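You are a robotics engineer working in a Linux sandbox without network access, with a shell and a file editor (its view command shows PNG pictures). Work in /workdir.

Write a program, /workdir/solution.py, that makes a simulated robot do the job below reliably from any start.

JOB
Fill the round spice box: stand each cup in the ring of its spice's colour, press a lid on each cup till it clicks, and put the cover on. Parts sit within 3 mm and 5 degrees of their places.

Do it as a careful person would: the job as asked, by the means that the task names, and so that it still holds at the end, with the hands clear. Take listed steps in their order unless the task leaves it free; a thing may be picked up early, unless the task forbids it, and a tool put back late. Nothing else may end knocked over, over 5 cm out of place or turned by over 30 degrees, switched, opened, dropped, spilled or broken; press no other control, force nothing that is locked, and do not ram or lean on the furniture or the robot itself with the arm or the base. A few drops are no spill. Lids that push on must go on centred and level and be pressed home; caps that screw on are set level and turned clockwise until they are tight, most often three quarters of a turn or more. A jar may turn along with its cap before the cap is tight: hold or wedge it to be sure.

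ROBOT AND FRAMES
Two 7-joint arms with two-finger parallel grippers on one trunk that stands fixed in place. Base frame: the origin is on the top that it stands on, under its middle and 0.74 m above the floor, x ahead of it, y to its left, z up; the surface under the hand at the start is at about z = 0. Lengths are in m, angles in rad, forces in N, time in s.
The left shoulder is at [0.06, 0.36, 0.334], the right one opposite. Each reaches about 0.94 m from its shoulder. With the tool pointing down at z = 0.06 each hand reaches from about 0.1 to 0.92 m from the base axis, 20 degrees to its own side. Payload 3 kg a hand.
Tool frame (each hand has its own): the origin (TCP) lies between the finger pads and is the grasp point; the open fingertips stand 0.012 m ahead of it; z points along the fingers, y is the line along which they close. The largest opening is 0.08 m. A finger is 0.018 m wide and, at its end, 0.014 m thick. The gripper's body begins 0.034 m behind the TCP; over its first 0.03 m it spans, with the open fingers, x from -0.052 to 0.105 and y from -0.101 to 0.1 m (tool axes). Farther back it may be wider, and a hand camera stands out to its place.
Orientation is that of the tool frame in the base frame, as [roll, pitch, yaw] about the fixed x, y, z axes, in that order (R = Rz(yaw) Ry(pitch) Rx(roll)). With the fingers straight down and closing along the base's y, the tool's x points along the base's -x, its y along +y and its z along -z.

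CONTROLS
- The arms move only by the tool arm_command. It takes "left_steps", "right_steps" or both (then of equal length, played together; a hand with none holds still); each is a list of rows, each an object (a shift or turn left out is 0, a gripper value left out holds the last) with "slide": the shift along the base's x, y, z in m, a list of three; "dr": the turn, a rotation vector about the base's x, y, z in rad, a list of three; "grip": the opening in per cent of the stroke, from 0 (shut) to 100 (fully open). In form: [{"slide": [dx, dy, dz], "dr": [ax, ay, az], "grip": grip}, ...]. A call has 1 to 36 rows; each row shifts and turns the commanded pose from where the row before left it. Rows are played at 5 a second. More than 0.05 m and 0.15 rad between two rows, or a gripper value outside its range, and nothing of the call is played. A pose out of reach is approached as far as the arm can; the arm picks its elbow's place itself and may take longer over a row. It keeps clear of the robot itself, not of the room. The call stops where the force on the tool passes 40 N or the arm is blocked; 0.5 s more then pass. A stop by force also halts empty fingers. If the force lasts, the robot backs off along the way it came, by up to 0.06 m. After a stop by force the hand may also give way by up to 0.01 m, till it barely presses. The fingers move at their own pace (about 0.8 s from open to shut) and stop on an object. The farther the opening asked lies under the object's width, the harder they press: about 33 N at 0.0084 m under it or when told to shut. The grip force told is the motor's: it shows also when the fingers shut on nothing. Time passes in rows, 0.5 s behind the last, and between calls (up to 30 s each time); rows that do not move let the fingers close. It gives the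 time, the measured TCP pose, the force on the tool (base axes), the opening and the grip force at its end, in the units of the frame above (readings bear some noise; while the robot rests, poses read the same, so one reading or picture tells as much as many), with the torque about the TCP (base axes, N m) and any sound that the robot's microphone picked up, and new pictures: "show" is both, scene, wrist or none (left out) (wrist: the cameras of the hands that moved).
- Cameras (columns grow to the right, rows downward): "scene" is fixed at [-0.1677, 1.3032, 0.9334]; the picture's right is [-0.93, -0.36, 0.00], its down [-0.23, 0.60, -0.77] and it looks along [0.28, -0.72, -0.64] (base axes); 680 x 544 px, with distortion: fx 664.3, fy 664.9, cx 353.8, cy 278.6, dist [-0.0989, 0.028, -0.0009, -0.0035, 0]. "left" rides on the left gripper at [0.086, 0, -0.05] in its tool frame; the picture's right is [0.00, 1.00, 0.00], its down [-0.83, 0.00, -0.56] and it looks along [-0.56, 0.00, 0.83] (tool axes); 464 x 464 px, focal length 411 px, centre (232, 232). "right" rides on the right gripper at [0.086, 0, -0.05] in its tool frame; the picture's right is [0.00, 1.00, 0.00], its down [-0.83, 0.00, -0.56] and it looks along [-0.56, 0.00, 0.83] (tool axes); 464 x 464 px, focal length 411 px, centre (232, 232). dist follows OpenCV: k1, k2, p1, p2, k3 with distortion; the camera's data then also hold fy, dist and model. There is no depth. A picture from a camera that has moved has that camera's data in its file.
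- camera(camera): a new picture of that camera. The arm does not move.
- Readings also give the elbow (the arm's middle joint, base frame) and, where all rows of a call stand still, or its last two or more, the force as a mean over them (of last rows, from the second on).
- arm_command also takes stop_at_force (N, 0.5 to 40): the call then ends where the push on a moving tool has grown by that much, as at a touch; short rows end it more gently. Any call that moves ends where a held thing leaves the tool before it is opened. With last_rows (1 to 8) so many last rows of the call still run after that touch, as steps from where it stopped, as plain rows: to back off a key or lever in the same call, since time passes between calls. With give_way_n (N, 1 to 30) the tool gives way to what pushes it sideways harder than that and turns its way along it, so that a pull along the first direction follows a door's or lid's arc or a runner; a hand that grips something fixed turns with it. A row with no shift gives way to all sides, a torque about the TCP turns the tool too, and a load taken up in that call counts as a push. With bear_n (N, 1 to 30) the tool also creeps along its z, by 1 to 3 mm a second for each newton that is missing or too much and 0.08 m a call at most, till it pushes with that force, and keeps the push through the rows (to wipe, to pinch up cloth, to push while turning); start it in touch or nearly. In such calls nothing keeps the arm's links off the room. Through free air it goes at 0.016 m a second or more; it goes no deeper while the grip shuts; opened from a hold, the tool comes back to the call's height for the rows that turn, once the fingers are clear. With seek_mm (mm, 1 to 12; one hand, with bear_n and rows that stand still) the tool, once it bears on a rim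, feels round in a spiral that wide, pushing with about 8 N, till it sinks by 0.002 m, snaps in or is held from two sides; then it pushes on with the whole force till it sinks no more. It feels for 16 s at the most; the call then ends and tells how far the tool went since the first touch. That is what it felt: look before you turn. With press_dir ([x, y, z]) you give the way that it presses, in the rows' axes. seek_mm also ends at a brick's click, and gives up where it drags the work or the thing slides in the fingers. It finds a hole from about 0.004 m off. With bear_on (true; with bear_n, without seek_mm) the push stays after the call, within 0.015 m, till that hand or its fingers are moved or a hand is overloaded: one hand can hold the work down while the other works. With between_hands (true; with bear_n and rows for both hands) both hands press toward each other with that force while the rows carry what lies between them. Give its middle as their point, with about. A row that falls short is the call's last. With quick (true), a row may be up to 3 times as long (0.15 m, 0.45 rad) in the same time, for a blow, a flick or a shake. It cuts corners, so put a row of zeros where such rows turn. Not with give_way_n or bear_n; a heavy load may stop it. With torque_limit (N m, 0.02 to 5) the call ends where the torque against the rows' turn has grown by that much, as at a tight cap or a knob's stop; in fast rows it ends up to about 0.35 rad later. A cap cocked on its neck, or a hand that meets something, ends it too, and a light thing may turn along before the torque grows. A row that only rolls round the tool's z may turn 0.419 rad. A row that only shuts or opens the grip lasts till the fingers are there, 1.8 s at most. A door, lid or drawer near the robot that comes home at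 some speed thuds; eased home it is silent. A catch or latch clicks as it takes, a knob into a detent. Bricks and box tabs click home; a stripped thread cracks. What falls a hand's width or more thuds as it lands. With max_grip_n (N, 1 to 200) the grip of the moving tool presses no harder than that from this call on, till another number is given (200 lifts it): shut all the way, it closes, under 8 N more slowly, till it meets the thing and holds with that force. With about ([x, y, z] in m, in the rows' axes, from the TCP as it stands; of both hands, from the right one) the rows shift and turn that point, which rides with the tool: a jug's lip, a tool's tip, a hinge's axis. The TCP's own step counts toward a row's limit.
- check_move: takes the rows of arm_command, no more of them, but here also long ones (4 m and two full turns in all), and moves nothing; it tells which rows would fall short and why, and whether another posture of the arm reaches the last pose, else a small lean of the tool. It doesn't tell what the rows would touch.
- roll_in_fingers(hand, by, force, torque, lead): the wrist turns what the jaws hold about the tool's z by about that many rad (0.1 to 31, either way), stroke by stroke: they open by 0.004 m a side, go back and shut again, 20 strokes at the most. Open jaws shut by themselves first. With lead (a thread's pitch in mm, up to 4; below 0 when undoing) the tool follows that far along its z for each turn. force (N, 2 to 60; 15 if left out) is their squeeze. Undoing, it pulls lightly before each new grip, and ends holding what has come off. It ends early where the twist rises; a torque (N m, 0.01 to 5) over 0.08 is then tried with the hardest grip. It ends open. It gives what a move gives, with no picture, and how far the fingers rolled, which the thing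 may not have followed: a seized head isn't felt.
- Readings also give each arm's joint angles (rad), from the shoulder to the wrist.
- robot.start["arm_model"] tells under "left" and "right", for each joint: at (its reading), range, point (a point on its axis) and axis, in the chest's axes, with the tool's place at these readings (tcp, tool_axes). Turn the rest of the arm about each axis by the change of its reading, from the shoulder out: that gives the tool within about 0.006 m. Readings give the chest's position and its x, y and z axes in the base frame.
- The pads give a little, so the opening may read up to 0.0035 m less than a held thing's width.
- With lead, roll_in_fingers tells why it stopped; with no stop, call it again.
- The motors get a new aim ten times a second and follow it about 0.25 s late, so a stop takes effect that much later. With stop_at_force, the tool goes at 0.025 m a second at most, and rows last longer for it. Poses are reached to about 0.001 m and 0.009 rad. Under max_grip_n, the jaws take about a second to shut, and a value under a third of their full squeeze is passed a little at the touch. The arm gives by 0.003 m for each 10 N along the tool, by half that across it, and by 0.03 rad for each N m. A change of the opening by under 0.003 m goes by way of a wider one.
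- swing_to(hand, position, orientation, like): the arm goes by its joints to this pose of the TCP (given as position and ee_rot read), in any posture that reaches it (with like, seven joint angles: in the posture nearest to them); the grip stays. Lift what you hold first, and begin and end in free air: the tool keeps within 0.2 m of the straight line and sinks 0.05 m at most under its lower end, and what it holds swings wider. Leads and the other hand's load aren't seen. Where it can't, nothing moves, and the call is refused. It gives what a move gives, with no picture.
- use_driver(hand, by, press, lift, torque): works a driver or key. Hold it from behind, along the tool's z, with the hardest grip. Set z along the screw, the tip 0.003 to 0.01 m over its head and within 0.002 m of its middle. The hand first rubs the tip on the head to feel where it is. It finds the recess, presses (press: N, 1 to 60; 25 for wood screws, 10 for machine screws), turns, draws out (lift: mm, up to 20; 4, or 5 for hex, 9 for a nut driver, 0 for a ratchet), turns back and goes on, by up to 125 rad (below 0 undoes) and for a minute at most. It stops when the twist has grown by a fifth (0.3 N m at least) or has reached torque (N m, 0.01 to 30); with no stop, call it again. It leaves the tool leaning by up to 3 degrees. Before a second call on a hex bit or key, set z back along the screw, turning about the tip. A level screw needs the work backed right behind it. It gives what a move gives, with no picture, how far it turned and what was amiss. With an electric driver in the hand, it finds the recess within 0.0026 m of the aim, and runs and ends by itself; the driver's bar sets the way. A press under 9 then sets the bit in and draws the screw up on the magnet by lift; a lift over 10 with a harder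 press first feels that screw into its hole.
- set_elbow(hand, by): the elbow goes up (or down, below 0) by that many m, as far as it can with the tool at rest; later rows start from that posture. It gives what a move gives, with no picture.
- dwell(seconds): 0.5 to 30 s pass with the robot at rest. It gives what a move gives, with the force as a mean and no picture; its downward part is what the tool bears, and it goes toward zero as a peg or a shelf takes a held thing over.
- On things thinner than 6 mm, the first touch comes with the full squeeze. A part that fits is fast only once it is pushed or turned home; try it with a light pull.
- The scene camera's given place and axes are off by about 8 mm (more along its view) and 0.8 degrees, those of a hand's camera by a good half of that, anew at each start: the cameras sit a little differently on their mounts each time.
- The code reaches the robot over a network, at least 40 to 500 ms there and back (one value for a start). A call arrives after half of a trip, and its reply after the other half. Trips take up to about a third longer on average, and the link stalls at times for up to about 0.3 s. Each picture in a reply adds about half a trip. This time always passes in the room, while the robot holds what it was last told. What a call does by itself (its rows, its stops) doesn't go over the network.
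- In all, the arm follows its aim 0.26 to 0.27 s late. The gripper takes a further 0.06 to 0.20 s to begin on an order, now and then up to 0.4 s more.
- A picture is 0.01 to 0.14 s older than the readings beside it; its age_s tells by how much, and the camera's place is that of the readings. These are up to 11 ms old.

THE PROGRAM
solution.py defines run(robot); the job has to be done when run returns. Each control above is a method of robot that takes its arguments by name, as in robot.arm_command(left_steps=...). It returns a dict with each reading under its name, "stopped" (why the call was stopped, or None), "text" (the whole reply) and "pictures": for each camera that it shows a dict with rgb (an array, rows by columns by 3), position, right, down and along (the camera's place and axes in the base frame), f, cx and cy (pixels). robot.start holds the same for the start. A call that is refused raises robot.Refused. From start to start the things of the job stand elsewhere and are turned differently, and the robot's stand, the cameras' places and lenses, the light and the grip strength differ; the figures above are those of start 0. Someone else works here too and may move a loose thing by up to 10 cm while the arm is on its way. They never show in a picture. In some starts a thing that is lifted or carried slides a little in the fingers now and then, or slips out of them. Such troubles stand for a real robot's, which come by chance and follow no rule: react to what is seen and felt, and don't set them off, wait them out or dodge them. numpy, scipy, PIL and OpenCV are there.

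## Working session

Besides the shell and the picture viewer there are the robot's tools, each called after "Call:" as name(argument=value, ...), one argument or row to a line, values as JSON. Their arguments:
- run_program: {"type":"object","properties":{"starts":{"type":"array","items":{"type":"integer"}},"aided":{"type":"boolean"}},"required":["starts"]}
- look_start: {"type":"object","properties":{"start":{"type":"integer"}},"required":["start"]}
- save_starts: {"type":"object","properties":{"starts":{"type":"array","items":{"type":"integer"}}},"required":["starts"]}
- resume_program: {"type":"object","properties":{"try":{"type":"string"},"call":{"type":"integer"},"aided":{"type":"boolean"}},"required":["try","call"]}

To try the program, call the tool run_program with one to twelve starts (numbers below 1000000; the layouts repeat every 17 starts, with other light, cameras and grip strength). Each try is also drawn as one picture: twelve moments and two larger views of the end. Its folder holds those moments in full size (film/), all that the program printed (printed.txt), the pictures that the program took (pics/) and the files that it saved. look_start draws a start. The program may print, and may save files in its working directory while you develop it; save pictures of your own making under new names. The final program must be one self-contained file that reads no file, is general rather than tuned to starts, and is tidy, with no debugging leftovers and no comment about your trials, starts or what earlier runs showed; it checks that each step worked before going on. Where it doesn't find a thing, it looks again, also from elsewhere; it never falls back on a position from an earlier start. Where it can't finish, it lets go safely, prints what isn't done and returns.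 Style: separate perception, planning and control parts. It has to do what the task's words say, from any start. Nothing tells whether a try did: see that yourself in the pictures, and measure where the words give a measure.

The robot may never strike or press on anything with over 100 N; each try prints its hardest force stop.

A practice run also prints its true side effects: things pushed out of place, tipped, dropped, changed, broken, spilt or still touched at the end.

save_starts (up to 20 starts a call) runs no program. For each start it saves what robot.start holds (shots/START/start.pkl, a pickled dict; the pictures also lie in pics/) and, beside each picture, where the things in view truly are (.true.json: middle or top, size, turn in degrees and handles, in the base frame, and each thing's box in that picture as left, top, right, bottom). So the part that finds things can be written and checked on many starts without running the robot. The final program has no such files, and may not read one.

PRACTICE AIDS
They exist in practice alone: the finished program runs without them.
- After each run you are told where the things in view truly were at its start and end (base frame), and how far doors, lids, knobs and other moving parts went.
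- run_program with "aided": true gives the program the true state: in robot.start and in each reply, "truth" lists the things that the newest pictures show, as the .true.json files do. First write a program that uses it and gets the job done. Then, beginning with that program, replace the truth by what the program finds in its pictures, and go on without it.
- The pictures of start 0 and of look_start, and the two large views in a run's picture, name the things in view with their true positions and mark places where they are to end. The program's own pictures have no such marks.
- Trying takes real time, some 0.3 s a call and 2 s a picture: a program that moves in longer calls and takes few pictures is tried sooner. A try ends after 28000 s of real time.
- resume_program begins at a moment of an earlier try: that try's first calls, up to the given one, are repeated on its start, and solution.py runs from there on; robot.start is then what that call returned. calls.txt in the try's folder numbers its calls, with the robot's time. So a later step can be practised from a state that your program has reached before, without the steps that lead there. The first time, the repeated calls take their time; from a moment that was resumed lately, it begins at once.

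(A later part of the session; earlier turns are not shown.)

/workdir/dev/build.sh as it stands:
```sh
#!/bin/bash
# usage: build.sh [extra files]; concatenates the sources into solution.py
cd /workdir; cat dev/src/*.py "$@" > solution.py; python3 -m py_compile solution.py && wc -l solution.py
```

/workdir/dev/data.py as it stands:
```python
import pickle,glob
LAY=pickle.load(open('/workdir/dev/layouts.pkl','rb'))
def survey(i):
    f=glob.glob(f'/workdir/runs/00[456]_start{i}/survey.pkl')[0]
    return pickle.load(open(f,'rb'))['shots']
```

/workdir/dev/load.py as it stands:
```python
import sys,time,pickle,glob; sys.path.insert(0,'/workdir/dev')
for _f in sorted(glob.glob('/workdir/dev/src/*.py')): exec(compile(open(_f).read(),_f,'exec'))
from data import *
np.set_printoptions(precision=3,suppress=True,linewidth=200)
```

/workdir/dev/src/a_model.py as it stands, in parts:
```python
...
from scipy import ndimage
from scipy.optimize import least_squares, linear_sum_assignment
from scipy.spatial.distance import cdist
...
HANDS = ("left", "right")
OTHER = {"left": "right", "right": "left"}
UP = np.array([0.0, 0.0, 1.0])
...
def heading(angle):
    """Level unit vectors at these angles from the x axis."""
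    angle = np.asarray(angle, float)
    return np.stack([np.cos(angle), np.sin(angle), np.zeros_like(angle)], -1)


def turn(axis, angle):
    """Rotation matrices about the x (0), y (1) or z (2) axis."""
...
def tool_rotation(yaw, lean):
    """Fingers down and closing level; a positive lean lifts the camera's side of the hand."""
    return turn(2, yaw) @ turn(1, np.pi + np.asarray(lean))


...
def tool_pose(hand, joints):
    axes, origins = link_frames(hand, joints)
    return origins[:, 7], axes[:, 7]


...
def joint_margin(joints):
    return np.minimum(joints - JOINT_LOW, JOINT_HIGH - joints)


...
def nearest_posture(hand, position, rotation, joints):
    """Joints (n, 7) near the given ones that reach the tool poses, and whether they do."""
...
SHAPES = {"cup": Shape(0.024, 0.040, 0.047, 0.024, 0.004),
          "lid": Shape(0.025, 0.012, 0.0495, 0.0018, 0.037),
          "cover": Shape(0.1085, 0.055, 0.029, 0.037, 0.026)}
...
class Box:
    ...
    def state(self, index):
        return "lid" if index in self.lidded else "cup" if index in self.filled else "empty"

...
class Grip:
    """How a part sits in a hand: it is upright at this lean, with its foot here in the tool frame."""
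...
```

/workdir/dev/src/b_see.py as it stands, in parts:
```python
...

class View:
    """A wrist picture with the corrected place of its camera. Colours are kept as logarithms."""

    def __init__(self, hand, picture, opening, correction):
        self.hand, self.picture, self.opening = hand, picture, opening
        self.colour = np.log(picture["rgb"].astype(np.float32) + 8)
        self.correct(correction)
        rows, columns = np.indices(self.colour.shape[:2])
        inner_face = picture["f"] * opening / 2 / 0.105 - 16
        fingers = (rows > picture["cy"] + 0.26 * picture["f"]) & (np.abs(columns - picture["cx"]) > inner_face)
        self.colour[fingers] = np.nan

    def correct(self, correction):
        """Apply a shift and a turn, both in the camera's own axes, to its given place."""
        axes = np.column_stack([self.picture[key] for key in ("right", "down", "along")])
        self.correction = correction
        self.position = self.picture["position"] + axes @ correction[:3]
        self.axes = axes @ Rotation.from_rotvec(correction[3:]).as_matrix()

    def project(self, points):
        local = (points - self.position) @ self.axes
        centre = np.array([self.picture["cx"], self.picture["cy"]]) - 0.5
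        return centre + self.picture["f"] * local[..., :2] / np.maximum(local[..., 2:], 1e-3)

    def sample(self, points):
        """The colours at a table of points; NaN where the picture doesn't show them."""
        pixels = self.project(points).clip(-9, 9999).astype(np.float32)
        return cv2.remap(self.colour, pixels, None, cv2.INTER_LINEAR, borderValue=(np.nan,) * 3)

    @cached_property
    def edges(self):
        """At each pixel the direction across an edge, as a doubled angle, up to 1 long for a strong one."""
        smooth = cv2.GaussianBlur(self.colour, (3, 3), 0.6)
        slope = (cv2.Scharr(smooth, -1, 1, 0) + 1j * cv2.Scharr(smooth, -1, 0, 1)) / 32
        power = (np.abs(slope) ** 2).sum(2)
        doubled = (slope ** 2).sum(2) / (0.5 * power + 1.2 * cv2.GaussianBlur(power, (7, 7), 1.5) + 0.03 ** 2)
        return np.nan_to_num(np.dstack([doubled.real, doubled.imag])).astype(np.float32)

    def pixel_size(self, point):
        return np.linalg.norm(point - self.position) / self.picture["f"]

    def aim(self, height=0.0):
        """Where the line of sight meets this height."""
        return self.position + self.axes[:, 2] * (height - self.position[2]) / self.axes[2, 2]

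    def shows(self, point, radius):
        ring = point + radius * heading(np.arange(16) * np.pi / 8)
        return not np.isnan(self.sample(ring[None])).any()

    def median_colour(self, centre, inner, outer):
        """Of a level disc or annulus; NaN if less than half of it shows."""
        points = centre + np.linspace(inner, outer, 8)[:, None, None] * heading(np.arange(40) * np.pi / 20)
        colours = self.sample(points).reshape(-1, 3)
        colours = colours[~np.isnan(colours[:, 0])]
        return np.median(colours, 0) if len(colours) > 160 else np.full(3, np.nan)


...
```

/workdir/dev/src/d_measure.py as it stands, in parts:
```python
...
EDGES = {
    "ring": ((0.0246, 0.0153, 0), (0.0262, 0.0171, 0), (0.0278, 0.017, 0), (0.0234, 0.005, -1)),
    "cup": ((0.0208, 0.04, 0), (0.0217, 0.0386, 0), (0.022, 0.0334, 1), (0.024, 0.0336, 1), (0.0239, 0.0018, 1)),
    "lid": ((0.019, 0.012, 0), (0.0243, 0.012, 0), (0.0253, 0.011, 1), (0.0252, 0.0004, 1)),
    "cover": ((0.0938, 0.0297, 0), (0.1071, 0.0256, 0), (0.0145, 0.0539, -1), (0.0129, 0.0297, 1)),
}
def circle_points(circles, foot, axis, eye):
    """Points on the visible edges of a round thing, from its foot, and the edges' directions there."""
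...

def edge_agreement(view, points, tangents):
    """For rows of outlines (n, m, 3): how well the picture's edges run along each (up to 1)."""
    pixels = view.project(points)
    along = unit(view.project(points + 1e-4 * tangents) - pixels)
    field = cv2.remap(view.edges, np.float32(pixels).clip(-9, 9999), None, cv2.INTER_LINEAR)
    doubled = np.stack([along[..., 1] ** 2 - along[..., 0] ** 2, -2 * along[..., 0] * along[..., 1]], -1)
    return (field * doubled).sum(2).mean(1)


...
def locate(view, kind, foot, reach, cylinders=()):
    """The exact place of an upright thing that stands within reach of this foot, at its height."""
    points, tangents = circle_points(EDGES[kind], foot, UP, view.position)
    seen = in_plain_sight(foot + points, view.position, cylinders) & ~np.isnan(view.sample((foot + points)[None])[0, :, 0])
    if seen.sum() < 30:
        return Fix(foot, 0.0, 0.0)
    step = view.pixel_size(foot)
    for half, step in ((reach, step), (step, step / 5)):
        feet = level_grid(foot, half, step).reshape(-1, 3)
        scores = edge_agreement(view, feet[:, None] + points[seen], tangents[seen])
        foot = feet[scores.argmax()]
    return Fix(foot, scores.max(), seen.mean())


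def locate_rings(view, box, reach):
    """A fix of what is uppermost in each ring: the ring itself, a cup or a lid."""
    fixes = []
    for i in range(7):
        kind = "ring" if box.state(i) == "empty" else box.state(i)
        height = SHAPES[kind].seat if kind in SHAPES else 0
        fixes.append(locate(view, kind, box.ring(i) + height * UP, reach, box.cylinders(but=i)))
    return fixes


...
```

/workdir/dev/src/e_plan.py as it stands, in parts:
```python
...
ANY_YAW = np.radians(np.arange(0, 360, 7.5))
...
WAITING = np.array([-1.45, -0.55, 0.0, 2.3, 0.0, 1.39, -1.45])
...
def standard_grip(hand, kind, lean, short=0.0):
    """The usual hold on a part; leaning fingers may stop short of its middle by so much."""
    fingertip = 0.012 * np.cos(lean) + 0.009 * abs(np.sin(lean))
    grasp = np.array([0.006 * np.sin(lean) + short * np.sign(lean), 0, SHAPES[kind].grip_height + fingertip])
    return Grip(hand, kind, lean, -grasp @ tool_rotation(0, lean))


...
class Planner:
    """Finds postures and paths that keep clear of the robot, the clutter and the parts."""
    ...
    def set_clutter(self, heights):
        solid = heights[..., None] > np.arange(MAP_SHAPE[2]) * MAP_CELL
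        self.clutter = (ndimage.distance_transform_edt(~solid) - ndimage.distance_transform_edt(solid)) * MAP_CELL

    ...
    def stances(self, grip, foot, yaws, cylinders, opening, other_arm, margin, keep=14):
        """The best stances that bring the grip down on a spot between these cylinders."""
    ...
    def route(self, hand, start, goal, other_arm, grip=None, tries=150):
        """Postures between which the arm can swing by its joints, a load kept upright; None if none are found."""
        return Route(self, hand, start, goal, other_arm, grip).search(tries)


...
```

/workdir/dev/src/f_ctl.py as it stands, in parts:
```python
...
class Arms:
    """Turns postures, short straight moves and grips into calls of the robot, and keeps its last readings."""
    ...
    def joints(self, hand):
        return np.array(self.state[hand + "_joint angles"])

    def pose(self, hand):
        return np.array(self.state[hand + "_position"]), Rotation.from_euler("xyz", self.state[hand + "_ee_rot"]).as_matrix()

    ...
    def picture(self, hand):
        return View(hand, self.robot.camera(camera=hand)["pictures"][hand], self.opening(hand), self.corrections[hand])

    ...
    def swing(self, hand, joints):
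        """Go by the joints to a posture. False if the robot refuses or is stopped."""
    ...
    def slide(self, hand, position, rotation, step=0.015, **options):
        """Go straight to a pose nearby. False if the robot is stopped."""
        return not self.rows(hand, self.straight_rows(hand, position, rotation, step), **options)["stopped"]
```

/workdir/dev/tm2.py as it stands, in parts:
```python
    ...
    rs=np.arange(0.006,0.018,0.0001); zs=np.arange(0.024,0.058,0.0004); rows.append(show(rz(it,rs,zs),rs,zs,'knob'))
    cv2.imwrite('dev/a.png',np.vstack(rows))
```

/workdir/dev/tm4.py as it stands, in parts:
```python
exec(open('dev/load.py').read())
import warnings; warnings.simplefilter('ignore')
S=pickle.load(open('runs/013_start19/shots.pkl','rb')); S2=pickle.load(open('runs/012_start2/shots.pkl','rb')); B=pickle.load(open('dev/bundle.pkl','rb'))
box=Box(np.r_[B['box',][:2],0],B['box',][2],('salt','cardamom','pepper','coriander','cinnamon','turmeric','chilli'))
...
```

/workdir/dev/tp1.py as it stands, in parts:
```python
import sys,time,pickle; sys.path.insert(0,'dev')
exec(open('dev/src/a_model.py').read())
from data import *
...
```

```bash
cd /workdir && for r in 008_start3 009_start3 010_start13; do echo "=== $r"; cut -c1-200 runs/$r/printed.txt | head -40; done
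```

```text
=== 008_start3
back az -0.90 z 0.014 yaw 2.24 pitch 0.00 ('3', 'et the other arm', '0.158')
cam az -0.90 z 0.014 yaw -0.90 pitch 0.00 ('3', "the robot's body", '0.216')
side az -0.90 z 0.014 yaw 0.67 pitch 0.00 ('3', "the robot's body", '0.209')
back az -0.90 z 0.060 yaw 2.24 pitch 0.00 ('3', 'et the other arm', '0.186')
cam az -0.90 z 0.060 yaw -0.90 pitch 0.00 ('3', "the robot's body", '0.216')
side az -0.90 z 0.060 yaw 0.67 pitch 0.00 ('3', "the robot's body", '0.209')
back az -0.90 z 0.120 yaw 2.24 pitch 0.00 ('3', 'et the other arm', '0.197')
cam az -0.90 z 0.120 yaw -0.90 pitch 0.00 ('3', 'et the other arm', '0.199')
side az -0.90 z 0.120 yaw 0.67 pitch 0.00 ('3', 'et the other arm', '0.196')
back az -0.90 z 0.200 yaw 2.24 pitch 0.00 ('3', 'et the other arm', '0.198')
cam az -0.90 z 0.200 yaw -0.90 pitch 0.00 ('3', 'et the other arm', '0.199')
side az -0.90 z 0.200 yaw 0.67 pitch 0.00 ('3', 'et the other arm', '0.242')
back az -0.90 z 0.014 yaw 2.24 pitch -0.17 ('3', "the robot's body", '0.149')
back az -0.90 z 0.060 yaw 2.24 pitch -0.17 ('3', "the robot's body", '0.149')
back az -0.90 z 0.014 yaw 2.24 pitch -0.35 ('3', "the robot's body", '0.141')
back az -0.90 z 0.060 yaw 2.24 pitch -0.35 ('3', "the robot's body", '0.141')
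back az -0.90 z 0.014 yaw 2.24 pitch -0.60 ('3', "the robot's body", '0.124')
back az -0.90 z 0.060 yaw 2.24 pitch -0.60 ('3', "the robot's body", '0.124')
mast back az 0.00 z 0.014 yaw 3.14 pitch 0.00 ('3', "the robot's body", '0.085')
mast side az 0.00 z 0.014 yaw 1.57 pitch 0.00 ('3', "the robot's body", '0.146')
mast cam az 0.00 z 0.014 yaw 0.00 pitch 0.00 ('3', "the robot's body", '0.142')
mast back az 0.00 z 0.035 yaw 3.14 pitch 0.00 ('3', "the robot's body", '0.085')
mast side az 0.00 z 0.035 yaw 1.57 pitch 0.00 ('3', "the robot's body", '0.135')
mast cam az 0.00 z 0.035 yaw 0.00 pitch 0.00 ('3', "the robot's body", '0.134')
mast back az 0.00 z 0.060 yaw 3.14 pitch 0.00 ('3', "the robot's body", '0.069')
mast side az 0.00 z 0.060 yaw 1.57 pitch 0.00 ('3', "the robot's body", '0.122')
mast cam az 0.00 z 0.060 yaw 0.00 pitch 0.00 ('3', "the robot's body", '0.122')
mast back az 0.00 z 0.120 yaw 3.14 pitch 0.00 ('3', "the robot's body", '0.056')
mast side az 0.00 z 0.120 yaw 1.57 pitch 0.00 ('3', "the robot's body", '0.106')
mast cam az 0.00 z 0.120 yaw 0.00 pitch 0.00 ('3', "the robot's body", '0.108')
mast back az 0.00 z 0.200 yaw 3.14 pitch 0.00 ('3', "the robot's body", '0.041')
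mast side az 0.00 z 0.200 yaw 1.57 pitch 0.00 ('3', "the robot's body", '0.089')
mast cam az 0.00 z 0.200 yaw 0.00 pitch 0.00 ('3', "the robot's body", '0.092')
mast back az 0.80 z 0.014 yaw 3.13 pitch 0.00 ('3', "the robot's body", '0.093')
mast back az 0.00 z 0.014 yaw 3.14 pitch -0.30 ('3', "the robot's body", '0.071')
mast cam az 0.00 z 0.014 yaw 0.00 pitch 0.55 ('3', "the robot's body", '0.074')
mast back az 0.80 z 0.060 yaw 3.13 pitch 0.00 ('3', "the robot's body", '0.072')
mast back az 0.00 z 0.060 yaw 3.14 pitch -0.30 ('3', "the robot's body", '0.062')
mast cam az 0.00 z 0.060 yaw 0.00 pitch 0.55 ('3', "the robot's body", '0.064')
=== 009_start3
cam az -1.40 z 0.014 yaw -1.40 pitch 0.00 ('1, 2, 3', "the robot's body", '0.031')
cam az -1.20 z 0.014 yaw -1.20 pitch 0.00 ('3', "the robot's body", '0.216')
cam az -1.00 z 0.014 yaw -1.00 pitch 0.00 ('3', "the robot's body", '0.216')
cam az -0.80 z 0.014 yaw -0.80 pitch 0.00 ('3', "the robot's body", '0.214')
cam az -0.60 z 0.014 yaw -0.60 pitch 0.00 ('3', "the robot's body", '0.213')
cam az -0.40 z 0.014 yaw -0.40 pitch 0.00 ('3', "the robot's body", '0.212')
cam az -0.20 z 0.014 yaw -0.20 pitch 0.00 ('3', "the robot's body", '0.212')
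cam az 0.00 z 0.014 yaw 0.00 pitch 0.00 ('3', "the robot's body", '0.211')
tip az -0.90 z 0.000 yaw 2.24 pitch -1.50 ('3', "the robot's body", '0.063')
tip az -0.90 z 0.030 yaw 2.24 pitch -1.50 ('3', "the robot's body", '0.11')
tip az -0.90 z 0.070 yaw 2.24 pitch -1.50 ('3', "the robot's body", '0.11')
tip az -0.90 z 0.100 yaw 2.24 pitch -1.50 ('3', "the robot's body", '0.11')
tip az -0.90 z 0.120 yaw 2.24 pitch -1.50 ('3', "the robot's body", '0.11')
tip az -0.90 z 0.140 yaw 2.24 pitch -1.50 ('3', "the robot's body", '0.11')
tip az -0.90 z 0.160 yaw 2.24 pitch -1.50 ('3', "the robot's body", '0.107')
tip az -0.90 z 0.180 yaw 2.24 pitch -1.50 ('3', 'et the other arm', '0.069')
tip az -0.90 z 0.220 yaw 2.24 pitch -1.50 ('3', 'et the other arm', '0.058')
tip az -0.90 z 0.260 yaw 2.24 pitch -1.50 ('1, 3', 'et the other arm', '0.005')
tip az -0.90 z 0.300 yaw 2.24 pitch -1.50 ('1, 3', 'et the other arm', '0.006')
tip az -0.90 z 0.340 yaw 2.24 pitch -1.50 ('3', 'et the other arm', '0.156')
masttip az 0.00 z 0.000 yaw 3.14 pitch -1.50 ('3', "the robot's body", '0.014')
masttip az 0.00 z 0.030 yaw 3.14 pitch -1.50 ('3', "the robot's body", '0.052')
masttip az 0.00 z 0.050 yaw 3.14 pitch -1.50 ('3', "the robot's body", '0.051')
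masttip az 0.00 z 0.070 yaw 3.14 pitch -1.50 every row is in reach
masttip az 0.00 z 0.090 yaw 3.14 pitch -1.50 every row is in reach
masttip az 0.00 z 0.110 yaw 3.14 pitch -1.50 every row is in reach
masttip az 0.00 z 0.130 yaw 3.14 pitch -1.50 every row is in reach
masttip az 0.00 z 0.160 yaw 3.14 pitch -1.50 every row is in reach
masttip az 0.00 z 0.300 yaw 3.14 pitch -1.50 every row is in reach
masttip az 0.00 z 0.500 yaw 3.14 pitch -1.50 every row is in reach
=== 010_start13
cam 0.02 0.2 3 body 0.2
cam 0.02 0.4 3 body 0.18
cam 0.02 0.6 3 body 0.156
cam 0.02 0.8 3 body 0.135
cam 0.02 0.9 3 body 0.125
cam 0.02 1.0 3 body 0.116
cam 0.02 1.1 3 body 0.103
cam 0.02 1.2 3 body 0.098
cam 0.02 1.4 3 body 0.095
back 0.03 -0.1 3 body 0.152
back 0.03 -0.3 3 body 0.142
back 0.03 -0.4 3 body 0.138
back 0.03 -0.5 3 body 0.131
back 0.03 -0.6 3 body 0.124
back 0.03 -0.7 3 body 0.116
back 0.03 -0.8 3 body 0.114
back 0.03 -1.0 3 body 0.115
back 0.03 -1.57 3 body 0.117
masttip 0.03 -1.5 3 body 0.067
masttip 0.06 -1.5 3 body 0.065
masttip 0.08 -1.5 3 body 0.047
masttip 0.1 -1.5 3 body 0.046
masttip 0.12 -1.5 3 body 0.03
masttip 0.16 -1.5 3 body 0.02
masttip 0.3 -1.5 ok
0.1 0 0 dq 0.040 r 0.258 [-1.998, -0.96, 1.536, 3.035, 1.464, 0.965, -0.867] 
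0.2 0 0 dq 0.024 r 0.243 [-1.986, -1.719, 1.237, 3.035, 1.253, 1.756, -0.89] 
0.3 0 0 dq 0.005 r 0.185 [-1.674, -1.571, 0.565, 3.035, 0.571, 1.66, -0.614] 
0.1 0.4 0 dq 0.021 r 0.169 [1.194, 1.721, -1.424, 3.032, 1.412, 1.958, -0.923] 
0.1 0.8 0 dq 0.024 r 0.119 [-2.037, -0.33, 1.222, 3.035, 0.375, 1.1, -0.295] 
0.2 0.8 0 dq 0.017 r 0.122 [-0.99, -0.586, -0.016, 3.011, -0.007, 1.515, 0.007] 
0.1 0 0.5 dq 0.080 r 0.257 [-2.009, -1.038, 1.56, 3.035, 1.501, 1.04, -0.88] 
0.1 0 -0.5 dq 0.051 r 0.258 [1.134, 1.025, -1.587, 3.032, 1.485, 1.03, -0.878] 
0.1 0.5 0.6 dq 0.057 r 0.146 [-1.932, -1.721, 1.749, 3.03, 1.354, 2.019, -0.937] 
0.1 0.5 -0.6 dq 0.013 r 0.146 [-1.932, -1.719, 1.749, 3.033, 1.36, 2.018, -0.939] 
0.2 0 1.0 dq 0.067 r 0.243 [-1.99, -1.723, 1.237, 3.033, 1.253, 1.759, -0.885] 
0.2 0 -1.0 dq 0.011 r 0.244 [-1.993, -1.721, 1.246, 3.03, 1.258, 1.758, -0.888] 
0.1 0.9 0.4 dq 0.041 r 0.121 [-1.278, -0.061, 0.286, 2.978, 0.021, 1.122, -0.014] 
0.1 0.9 -0.4 dq 0.003 r 0.121 [-0.611, -0.061, -0.407, 2.979, -0.033, 1.119, 0.023] 
```

```bash
cd /workdir && cat > dev/x.py <<'EOF'

import pickle,time
def run(robot):
    np.set_printoptions(precision=3,suppress=True,linewidth=200)
    A=Arms(robot); P=Planner()
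    for h in HANDS:
        p,R=A.pose(h); A.slide(h,np.r_[p[:2],0.42],R,0.04)
    def go(h,q):
        r=P.route(h,A.joints(h),q,A.joints(OTHER[h]))
        if r is None: print('no route'); return False
        return all(A.swing(h,w) for w in r)
    for h in HANDS: go(h,WAITING)
    P.set_clutter(pickle.load(open('/workdir/dev/heights1.pkl','rb'))[5])
    h='left'
    for x,lean in ((0.45,0),(0.38,0),(0.35,0),(0.33,0),(0.31,0),(0.29,0),(0.29,0.15),(0.29,0.3),(0.27,0.3),(0.25,0.3),(0.25,0.45),(0.22,0.6)):
        S=P.stances(standard_grip(h,'cup',lean),np.array([x,0.40,0.04]),ANY_YAW,[],0.08,WAITING,0.03)
        for s in S[:1]+S[3:4]*(x in(0.45,0.33,0.29)):
            if not go(h,s.high): print('fail'); continue
            p0,R0=A.pose(h); q0=A.joints(h); A.state=robot.dwell(seconds=0.5); p1,R1=A.pose(h); A.state=robot.dwell(seconds=1.0); p2,R2=A.pose(h)
            ang=lambda a,b: round(np.linalg.norm(Rotation.from_matrix(a@b.T).as_rotvec())*1e3,1)
            print(f'x {x} lean {lean} yaw {s.yaw:.1f} margin {joint_margin(s.low).min():.2f} j{joint_margin(s.low).argmin()+1} settle',(p1-p0)*1e3,ang(R1,R0),(p2-p1)*1e3,ang(R2,R1),'like',abs(q0-s.high).max().round(2))
            p,R=(a[0] for a in tool_pose(h,s.low)); t=A.state['time_s']
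            pred=nearest_posture(h,p,R,q0)[0][0]
            ok=A.slide(h,p,R,0.005,stop_at_force=5); pp,RR=A.pose(h)
            print('     ',ok,'err',(pp-p)*1e3,ang(RR,R),'t',round(A.state['time_s']-t,1),'dq',A.joints(h)-pred,'q',A.joints(h),(A.state['stopped'] or '')[:100])
            A.slide(h,p0,R0)
    go(h,WAITING)
EOF
python3 -c "
import pickle
print([list(pickle.load(open(f'dev/heights{i}.pkl','rb'))) for i in (0,1)])"; dev/build.sh dev/x.py
```

```text
[[0, 2, 4, 6, 8, 10, 12, 14, 16], [1, 3, 5, 7, 9, 11, 13, 15]]
1053 solution.py
```

Call:
run_program(
  starts=[5],
)

```text
start 5: the program ran to its end; ended at 149 s after 63 calls; force stops 0; side effects: none; picture: runs/014_start5/film.png
truly, at the start (base frame, m): round spice box middle [0.335, 0.44, 0.018], turned -90.0 degrees; salt cup middle [0.456, 0.1, 0.02], turned -79.0 degrees; turmeric cup middle [0.363, 0.241, 0.02], turned -161.0 degrees; chilli cup middle [0.105, 0.106, 0.02], turned -159.0 degrees; cardamom cup middle [0.294, 0.08, 0.02], turned 149.0 degrees; pepper cup middle [0.181, 0.483, 0.02], turned -94.0 degrees; coriander cup middle [0.152, 0.233, 0.02], turned -118.0 degrees; cinnamon cup middle [0.502, 0.329, 0.02], turned 27.0 degrees; box cover middle [0.425, 0.678, 0.028], turned 93.0 degrees; cup lid middle [0.502, 0.469, 0.006], turned 57.0 degrees; cup lid middle [0.464, 0.213, 0.006], turned -164.0 degrees; cup lid middle [0.053, 0.596, 0.006], turned -15.0 degrees; cup lid middle [0.27, 0.225, 0.006], turned -87.0 degrees; cup lid middle [0.174, 0.615, 0.006], turned -110.0 degrees; cup lid middle [0.12, 0.764, 0.006], turned 25.0 degrees; cup lid middle [0.341, 0.853, 0.006], turned 25.0 degrees
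truly, at the end (base frame, m): round spice box middle [0.335, 0.44, 0.018], turned -90.0 degrees; salt cup middle [0.456, 0.1, 0.02], turned -79.0 degrees; turmeric cup middle [0.363, 0.241, 0.02], turned -161.0 degrees; chilli cup middle [0.105, 0.106, 0.02], turned -159.0 degrees; cardamom cup middle [0.294, 0.08, 0.02], turned 149.0 degrees; pepper cup middle [0.181, 0.483, 0.02], turned -94.0 degrees; coriander cup middle [0.152, 0.233, 0.02], turned -118.0 degrees; cinnamon cup middle [0.502, 0.329, 0.02], turned 27.0 degrees; box cover middle [0.425, 0.678, 0.028], turned 93.0 degrees; cup lid middle [0.502, 0.469, 0.006], turned 57.0 degrees; cup lid middle [0.464, 0.213, 0.006], turned -164.0 degrees; cup lid middle [0.053, 0.596, 0.006], turned -15.0 degrees; cup lid middle [0.27, 0.225, 0.006], turned -87.0 degrees; cup lid middle [0.174, 0.615, 0.006], turned -110.0 degrees; cup lid middle [0.12, 0.764, 0.006], turned 25.0 degrees; cup lid middle [0.341, 0.853, 0.006], turned 25.0 degrees
x 0.45 lean 0 yaw 0.0 margin 0.37 j4 settle [ 0.   0.  -0.1] 2.8 [0. 0. 0.] 0.0 like 0.02
      True err [-0.2  0.1 -0.2] 6.6 t 4.0 dq [ 0.035  0.053 -0.028 -0.006  0.051  0.043 -0.023] q [ 1.332  0.606 -1.215  2.637  1.173  0.614 -0.906] 
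x 0.45 lean 0 yaw 0.4 margin 0.37 j4 settle [ 0.  -0.1  0. ] 3.2 [0. 0. 0.] 0.0 like 0.01
      True err [-0.3  0.1 -0.8] 8.0 t 3.9 dq [ 0.015  0.034 -0.015 -0.005  0.031  0.036 -0.025] q [ 1.332  0.618 -1.22   2.634  1.183  0.634 -0.532] 
x 0.38 lean 0 yaw 0.5 margin 0.19 j4 settle [ 0.4 -0.1  0.2] 2.8 [0. 0. 0.] 0.0 like 0.01
      True err [-0.1  0.1 -0.3] 4.7 t 4.0 dq [ 0.009  0.035 -0.001  0.001  0.019  0.027 -0.005] q [ 1.644  0.838 -1.395  2.819  1.449  0.824 -0.536] 
x 0.35 lean 0 yaw 5.1 margin 0.09 j4 settle [ 0.1 -0.1  0.1] 2.0 [ 0.  -0.1  0. ] 0.0 like 0.08
      True err [-0.2 -0.  -0.3] 8.4 t 4.0 dq [ 0.009 -0.047  0.007 -0.004  0.046  0.036 -0.017] q [-1.47  -0.489  1.707  2.922  1.299  0.499 -2.178] 
x 0.29 lean 0.3 yaw 0.3 margin 0.12 j4 settle [-0.2 -0.1  0. ] 2.0 [0. 0. 0.] 0.0 like 0.09
      True err [-0.413 -0.659  0.076] 1.5 t 3.9 dq [ 0.003 -0.008  0.     0.001  0.003  0.008  0.   ] q [-1.395 -1.121  1.672  2.911  1.321  1.314 -0.792] 
x 0.29 lean 0.3 yaw 0.8 margin 0.10 j4 settle [-0.1  0.  -0.1] 0.0 [0. 0. 0.] 0.0 like 0.04
      True err [-0.054 -0.154 -0.224] 2.8 t 3.9 dq [ 0.     0.002  0.001  0.     0.001  0.003 -0.001] q [ 1.681  1.213 -1.484  2.929  1.447  1.477 -0.419] 
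x 0.27 lean 0.3 yaw 0.3 margin 0.06 j4 settle [ 0.1  0.  -0.4] 7.7 [0. 0. 0.] 0.0 like 0.09
      True err [ 0.287 -0.659 -0.724] 0.6 t 3.9 dq [ 0.    -0.003  0.004 -0.001  0.004  0.004  0.001] q [-1.339 -1.096  1.662  2.969  1.332  1.292 -0.792] 
x 0.25 lean 0.45 yaw 0.4 margin 0.12 j4 settle [-0.1  0.   0. ] 0.0 [0.  0.1 0. ] 0.0 like 0.07
      True err [ 0.489 -1.099 -0.12 ] 7.1 t 3.9 dq [-0.    -0.002 -0.001 -0.001  0.003  0.004  0.006] q [-1.438 -1.264  1.693  2.923  1.302  1.567 -0.756] 
x 0.22 lean 0.6 yaw 0.3 margin 0.14 j4 settle [ 0.  -0.1  0. ] 3.5 [0. 0. 0.] 0.0 like 0.06
      True err [0.028 0.423 0.314] 3.8 t 4.2 dq [-0.001 -0.006 -0.001  0.001 -0.003 -0.008  0.004] q [ 1.696  1.285 -1.398  2.909  1.196  1.625 -0.876]
```

```bash
cd /workdir && df -h . | tail -1; python3 -c "import scipy,cv2,numpy; print(scipy.__version__,cv2.__version__,numpy.__version__)"; python3 - <<'EOF'
p='dev/src/b_see.py'; s=open(p).read()
a=s.index('class View:'); b=s.index('    def correct(')
s=s[:a]+'''class View:
    """A wrist picture with the corrected place of its camera. Colours are kept as logarithms."""

    def __init__(self, hand, picture, tool, opening, correction):
        self.hand, self.picture, self.tool, self.opening = hand, picture, tool, opening
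        self.colour = np.log(picture["rgb"].astype(np.float32) + 8)
        self.correct(correction)
        rows, columns = np.indices(self.colour.shape[:2])
        inner_face = picture["f"] * opening / 2 / 0.105 - 16
        fingers = (rows > picture["cy"] + 0.26 * picture["f"]) & (np.abs(columns - picture["cx"]) > inner_face)
        self.colour[fingers] = np.nan

    def past(self, grip):
        """The same picture with the held part blanked out; of the cover only the knob hides anything."""
        view = View(self.hand, self.picture, self.tool, self.opening, self.correction)
        shape = SHAPES[grip.kind]
        rim = (shape.grip_width / 2 + 0.002) * heading(np.arange(24) * np.pi / 12)
        points = np.vstack([rim + (0.028 if grip.kind == "cover" else -0.001) * UP, rim + (shape.height + 0.001) * UP])
        pixels = self.project(self.tool[0] + (grip.foot + points @ tool_rotation(0, grip.lean)) @ self.tool[1].T)
        cv2.fillConvexPoly(view.colour, cv2.convexHull(pixels.astype(np.int32)), (np.nan,) * 3)
        return view

'''+s[b:]
a=s.index('    @cached_property'); b=s.index('    def pixel_size')
s=s[:a]+'''    @cached_property
    def edges(self):
        """At each pixel the direction across an edge, as a doubled angle, up to 1 long for a strong one."""
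        smooth = cv2.GaussianBlur(self.colour, (3, 3), 0.6)
        slope = np.nan_to_num(cv2.Scharr(smooth, -1, 1, 0) + 1j * cv2.Scharr(smooth, -1, 0, 1)) / 32
        power = (np.abs(slope) ** 2).sum(2)
        doubled = (slope ** 2).sum(2) / (0.5 * power + 1.2 * cv2.GaussianBlur(power, (7, 7), 1.5) + 0.03 ** 2)
        return np.dstack([doubled.real, doubled.imag]).astype(np.float32)

'''+s[b:]
a=s.index('    def shows('); b=s.index('    def median_colour')
s=s[:a]+'''    def shows(self, points):
        return ~np.isnan(self.sample(points[None])[0, :, 0])

'''+s[b:]
open(p,'w').write(s)
p='dev/src/d_measure.py'; s=open(p).read()
s=s.replace('''& ~np.isnan(view.sample((foot + points)[None])[0, :, 0])''','& view.shows(foot + points)')
s=s.replace('''def edge_agreement(view, points, tangents):
    """For rows of outlines (n, m, 3): how well the picture's edges run along each (up to 1)."""
''','''def edge_agreement(view, points, tangents, edges=None):
    """For rows of outlines (n, m, 3): how well the picture's edges run along each (up to 1)."""
''').replace("cv2.remap(view.edges,","cv2.remap(view.edges if edges is None else edges,")
a=s.index('def locate_rings')
s=s[:a]+'''def locate_held(view, grip, reach):
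    """How a part really sits between the fingers, within a reach (x, y, z, lean) of this grip, and a score."""
    (position, rotation), to_top = view.tool, SHAPES[grip.kind].height * grip.axis
    points, tangents = circle_points(EDGES[grip.kind], grip.foot, grip.axis, (view.position - position) @ rotation)
    seen = view.shows(position + (grip.foot + points) @ rotation.T)
    points, tangents, top = points[seen] - to_top, tangents[seen], grip.foot + to_top

    def misfit(offsets, edges):
        tilt = turn(1, offsets[3]) @ rotation.T
        outlines = position + (top + offsets[:3].T[:, None]) @ rotation.T + points @ tilt
        return -edge_agreement(view, outlines, tangents @ tilt, edges)

    swarm = np.random.default_rng(0).normal(0, 0.4, (300, 4)).clip(-1, 1) * reach
    for edges in (view.edges + cv2.GaussianBlur(view.edges, (0, 0), 3), view.edges):
        fit = differential_evolution(misfit, np.outer(reach, (-1, 1)), (edges,), "rand1bin", maxiter=35, init=swarm, tol=0,
                                     mutation=(0.3, 0.7), recombination=0.9, seed=0, polish=False, vectorized=True,
                                     updating="deferred")
        swarm = fit.population[np.argsort(fit.population_energies)[:60]]
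    tilted = replace(grip, lean=grip.lean + fit.x[3])
    return replace(tilted, foot=top + fit.x[:3] - SHAPES[grip.kind].height * tilted.axis), -fit.fun


'''+s[a:]
open(p,'w').write(s)
p='dev/src/a_model.py'; s=open(p).read()
s=s.replace("from scipy.optimize import least_squares","from scipy.optimize import differential_evolution, least_squares"); open(p,'w').write(s)
EOF
cat > dev/tm5.py <<'EOF'
exec(open('dev/load.py').read())
S2=pickle.load(open('runs/012_start2/shots.pkl','rb')); B=pickle.load(open('dev/bundle.pkl','rb'))
rng=np.random.default_rng(1)
def draw(v,g,im):
    p,R=v.tool; pts,_=circle_points(EDGES[g.kind],g.foot,g.axis,(v.position-p)@R)
    for u in v.project(p+(g.foot+pts)@R.T):
        if abs(u).max()<2000: cv2.circle(im,tuple(np.round((u+.5)*2-.5).astype(int).tolist()),1,(0,0,255),-1)
ims=[]
for i,k,z,op in ((9,'cup',.036,.047),(10,'cup',.036,.047),(11,'cup',.036,.047),(14,'lid',.0131,.049),(15,'lid',.0131,.049),(16,'lid',.0117,.049),(20,'cover',.0494,.029),(21,'cover',.0494,.029)):
    s=S2[i]; v=View('right',s['pic'],s['pose'],op,B['cal','old']); g=Grip('right',k,0,np.array([0,0,z]))
    for n in range(6):
        d=rng.uniform(-1,1,4)*[.006,.001,.006,.15]*(n>0); g1=replace(g,lean=d[3]); g1=replace(g1,foot=g.foot+SHAPES[k].height*(g.axis-g1.axis)+d[:3])
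        t=time.time(); m,sc=locate_held(v,g1,np.array([.009,.002,.009,.25])); print(s['tag'],(m.foot-g.foot)*1e3,round(m.lean,3),round(sc,2),round(time.time()-t,2))
        if n==0: im=cv2.resize(s['pic']['rgb'][...,::-1],None,fx=2,fy=2); draw(v,m,im); ims.append(im[448:,130:-130])
cv2.imwrite('dev/a.png',np.vstack([np.hstack(ims[k:k+2]) for k in (1,3,6)]))
EOF
python3 dev/tm5.py
```

```text
/dev/vda        252G  1.8G   80G   3% /
1.16.1 4.12.0 2.3.5
cup held [-0.55  -0.208 -0.263] 0.007 0.55 0.84
cup held [-0.424 -0.023  3.816] -0.08 0.5 0.75
cup held [ 0.1   -0.095  2.568] -0.062 0.49 0.68
cup held [ 0.152 -0.253 -2.107] 0.032 0.56 0.52
cup held [-0.    -0.343 -2.01 ] 0.032 0.58 0.5
cup held [-0.226 -0.259 -1.102] 0.018 0.56 0.71
cup lifted [-0.671 -0.39  -0.667] 0.006 0.63 0.8
cup lifted [-0.409 -0.424 -1.271] 0.014 0.57 0.76
cup lifted [ 0.184 -0.461 -2.601] 0.031 0.58 0.75
cup lifted [-0.397 -0.437 -1.327] 0.014 0.63 0.72
cup lifted [-3.282 -0.303  5.191] -0.078 0.45 0.73
cup lifted [-0.029 -0.432 -2.267] 0.028 0.6 0.52
preplace [-0.739 -0.272 -0.658] 0.004 0.55 0.57
preplace [-0.145 -0.238 -1.942] 0.019 0.6 0.47
preplace [2.862 0.179 2.5  ] -0.125 0.37 1.0
preplace [ 0.239 -0.329 -2.952] 0.033 0.56 0.73
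preplace [-0.055 -0.33  -2.33 ] 0.026 0.63 0.73
preplace [ 0.412 -0.332 -3.34 ] 0.037 0.59 0.71
lid lifted [-0.186 -0.531  0.191] -0.001 0.72 0.86
lid lifted [-0.184 -0.528  0.187] -0.002 0.62 0.94
lid lifted [-0.146 -0.503  0.151] -0.002 0.65 0.89
lid lifted [-0.14  -0.509  0.16 ] -0.002 0.64 0.92
lid lifted [-0.15  -0.511  0.159] -0.002 0.66 0.9
lid lifted [-0.23  -0.579  0.295] -0.004 0.75 0.7
prelidplace [-0.038 -0.483 -0.171] -0.001 0.76 0.89
prelidplace [-0.041 -0.47  -0.155] -0.001 0.64 0.75
prelidplace [-0.08  -0.499 -0.158] -0.0 0.7 0.71
prelidplace [-0.056 -0.449 -0.173] 0.0 0.69 0.79
prelidplace [-0.05  -0.485 -0.178] -0.0 0.7 0.68
prelidplace [-0.004 -0.467 -0.191] -0.001 0.7 0.68
pressed [ 0.184 -0.596  0.083] -0.005 0.68 0.59
pressed [ 0.247 -0.614  0.056] -0.007 0.74 0.43
pressed [ 0.138 -0.626  0.148] -0.006 0.73 0.54
pressed [ 9.937 -1.446 10.144] 0.315 0.37 0.74
pressed [-1.574 -0.39   3.383] -0.059 0.53 0.79
pressed [ 0.128 -0.643  0.206] -0.008 0.74 0.61
cover lifted [ 1.4   -0.286  0.724] -0.025 0.87 0.39
cover lifted [ 1.439 -0.2    3.425] -0.092 0.59 0.53
cover lifted [ 1.786 -0.144  3.399] -0.099 0.84 0.41
cover lifted [ 0.795 -0.289 -2.2  ] 0.059 0.77 0.38
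cover lifted [ 1.054 -0.271  1.105] -0.026 0.79 0.39
cover lifted [ 0.537 -0.279 -1.927] 0.059 0.88 0.37
precoverplace [ 0.667 -0.213 -2.468] 0.072 0.8 0.43
precoverplace [ 0.714 -0.218 -2.507] 0.072 0.8 0.46
precoverplace [ 1.195 -0.082  3.547] -0.083 0.5 0.56
precoverplace [ 0.199 -0.244 -0.81 ] 0.046 0.8 0.44
precoverplace [ 1.104 -0.085  3.576] -0.081 0.51 0.55
precoverplace [ 1.17  -0.048  3.962] -0.093 0.51 0.57
```

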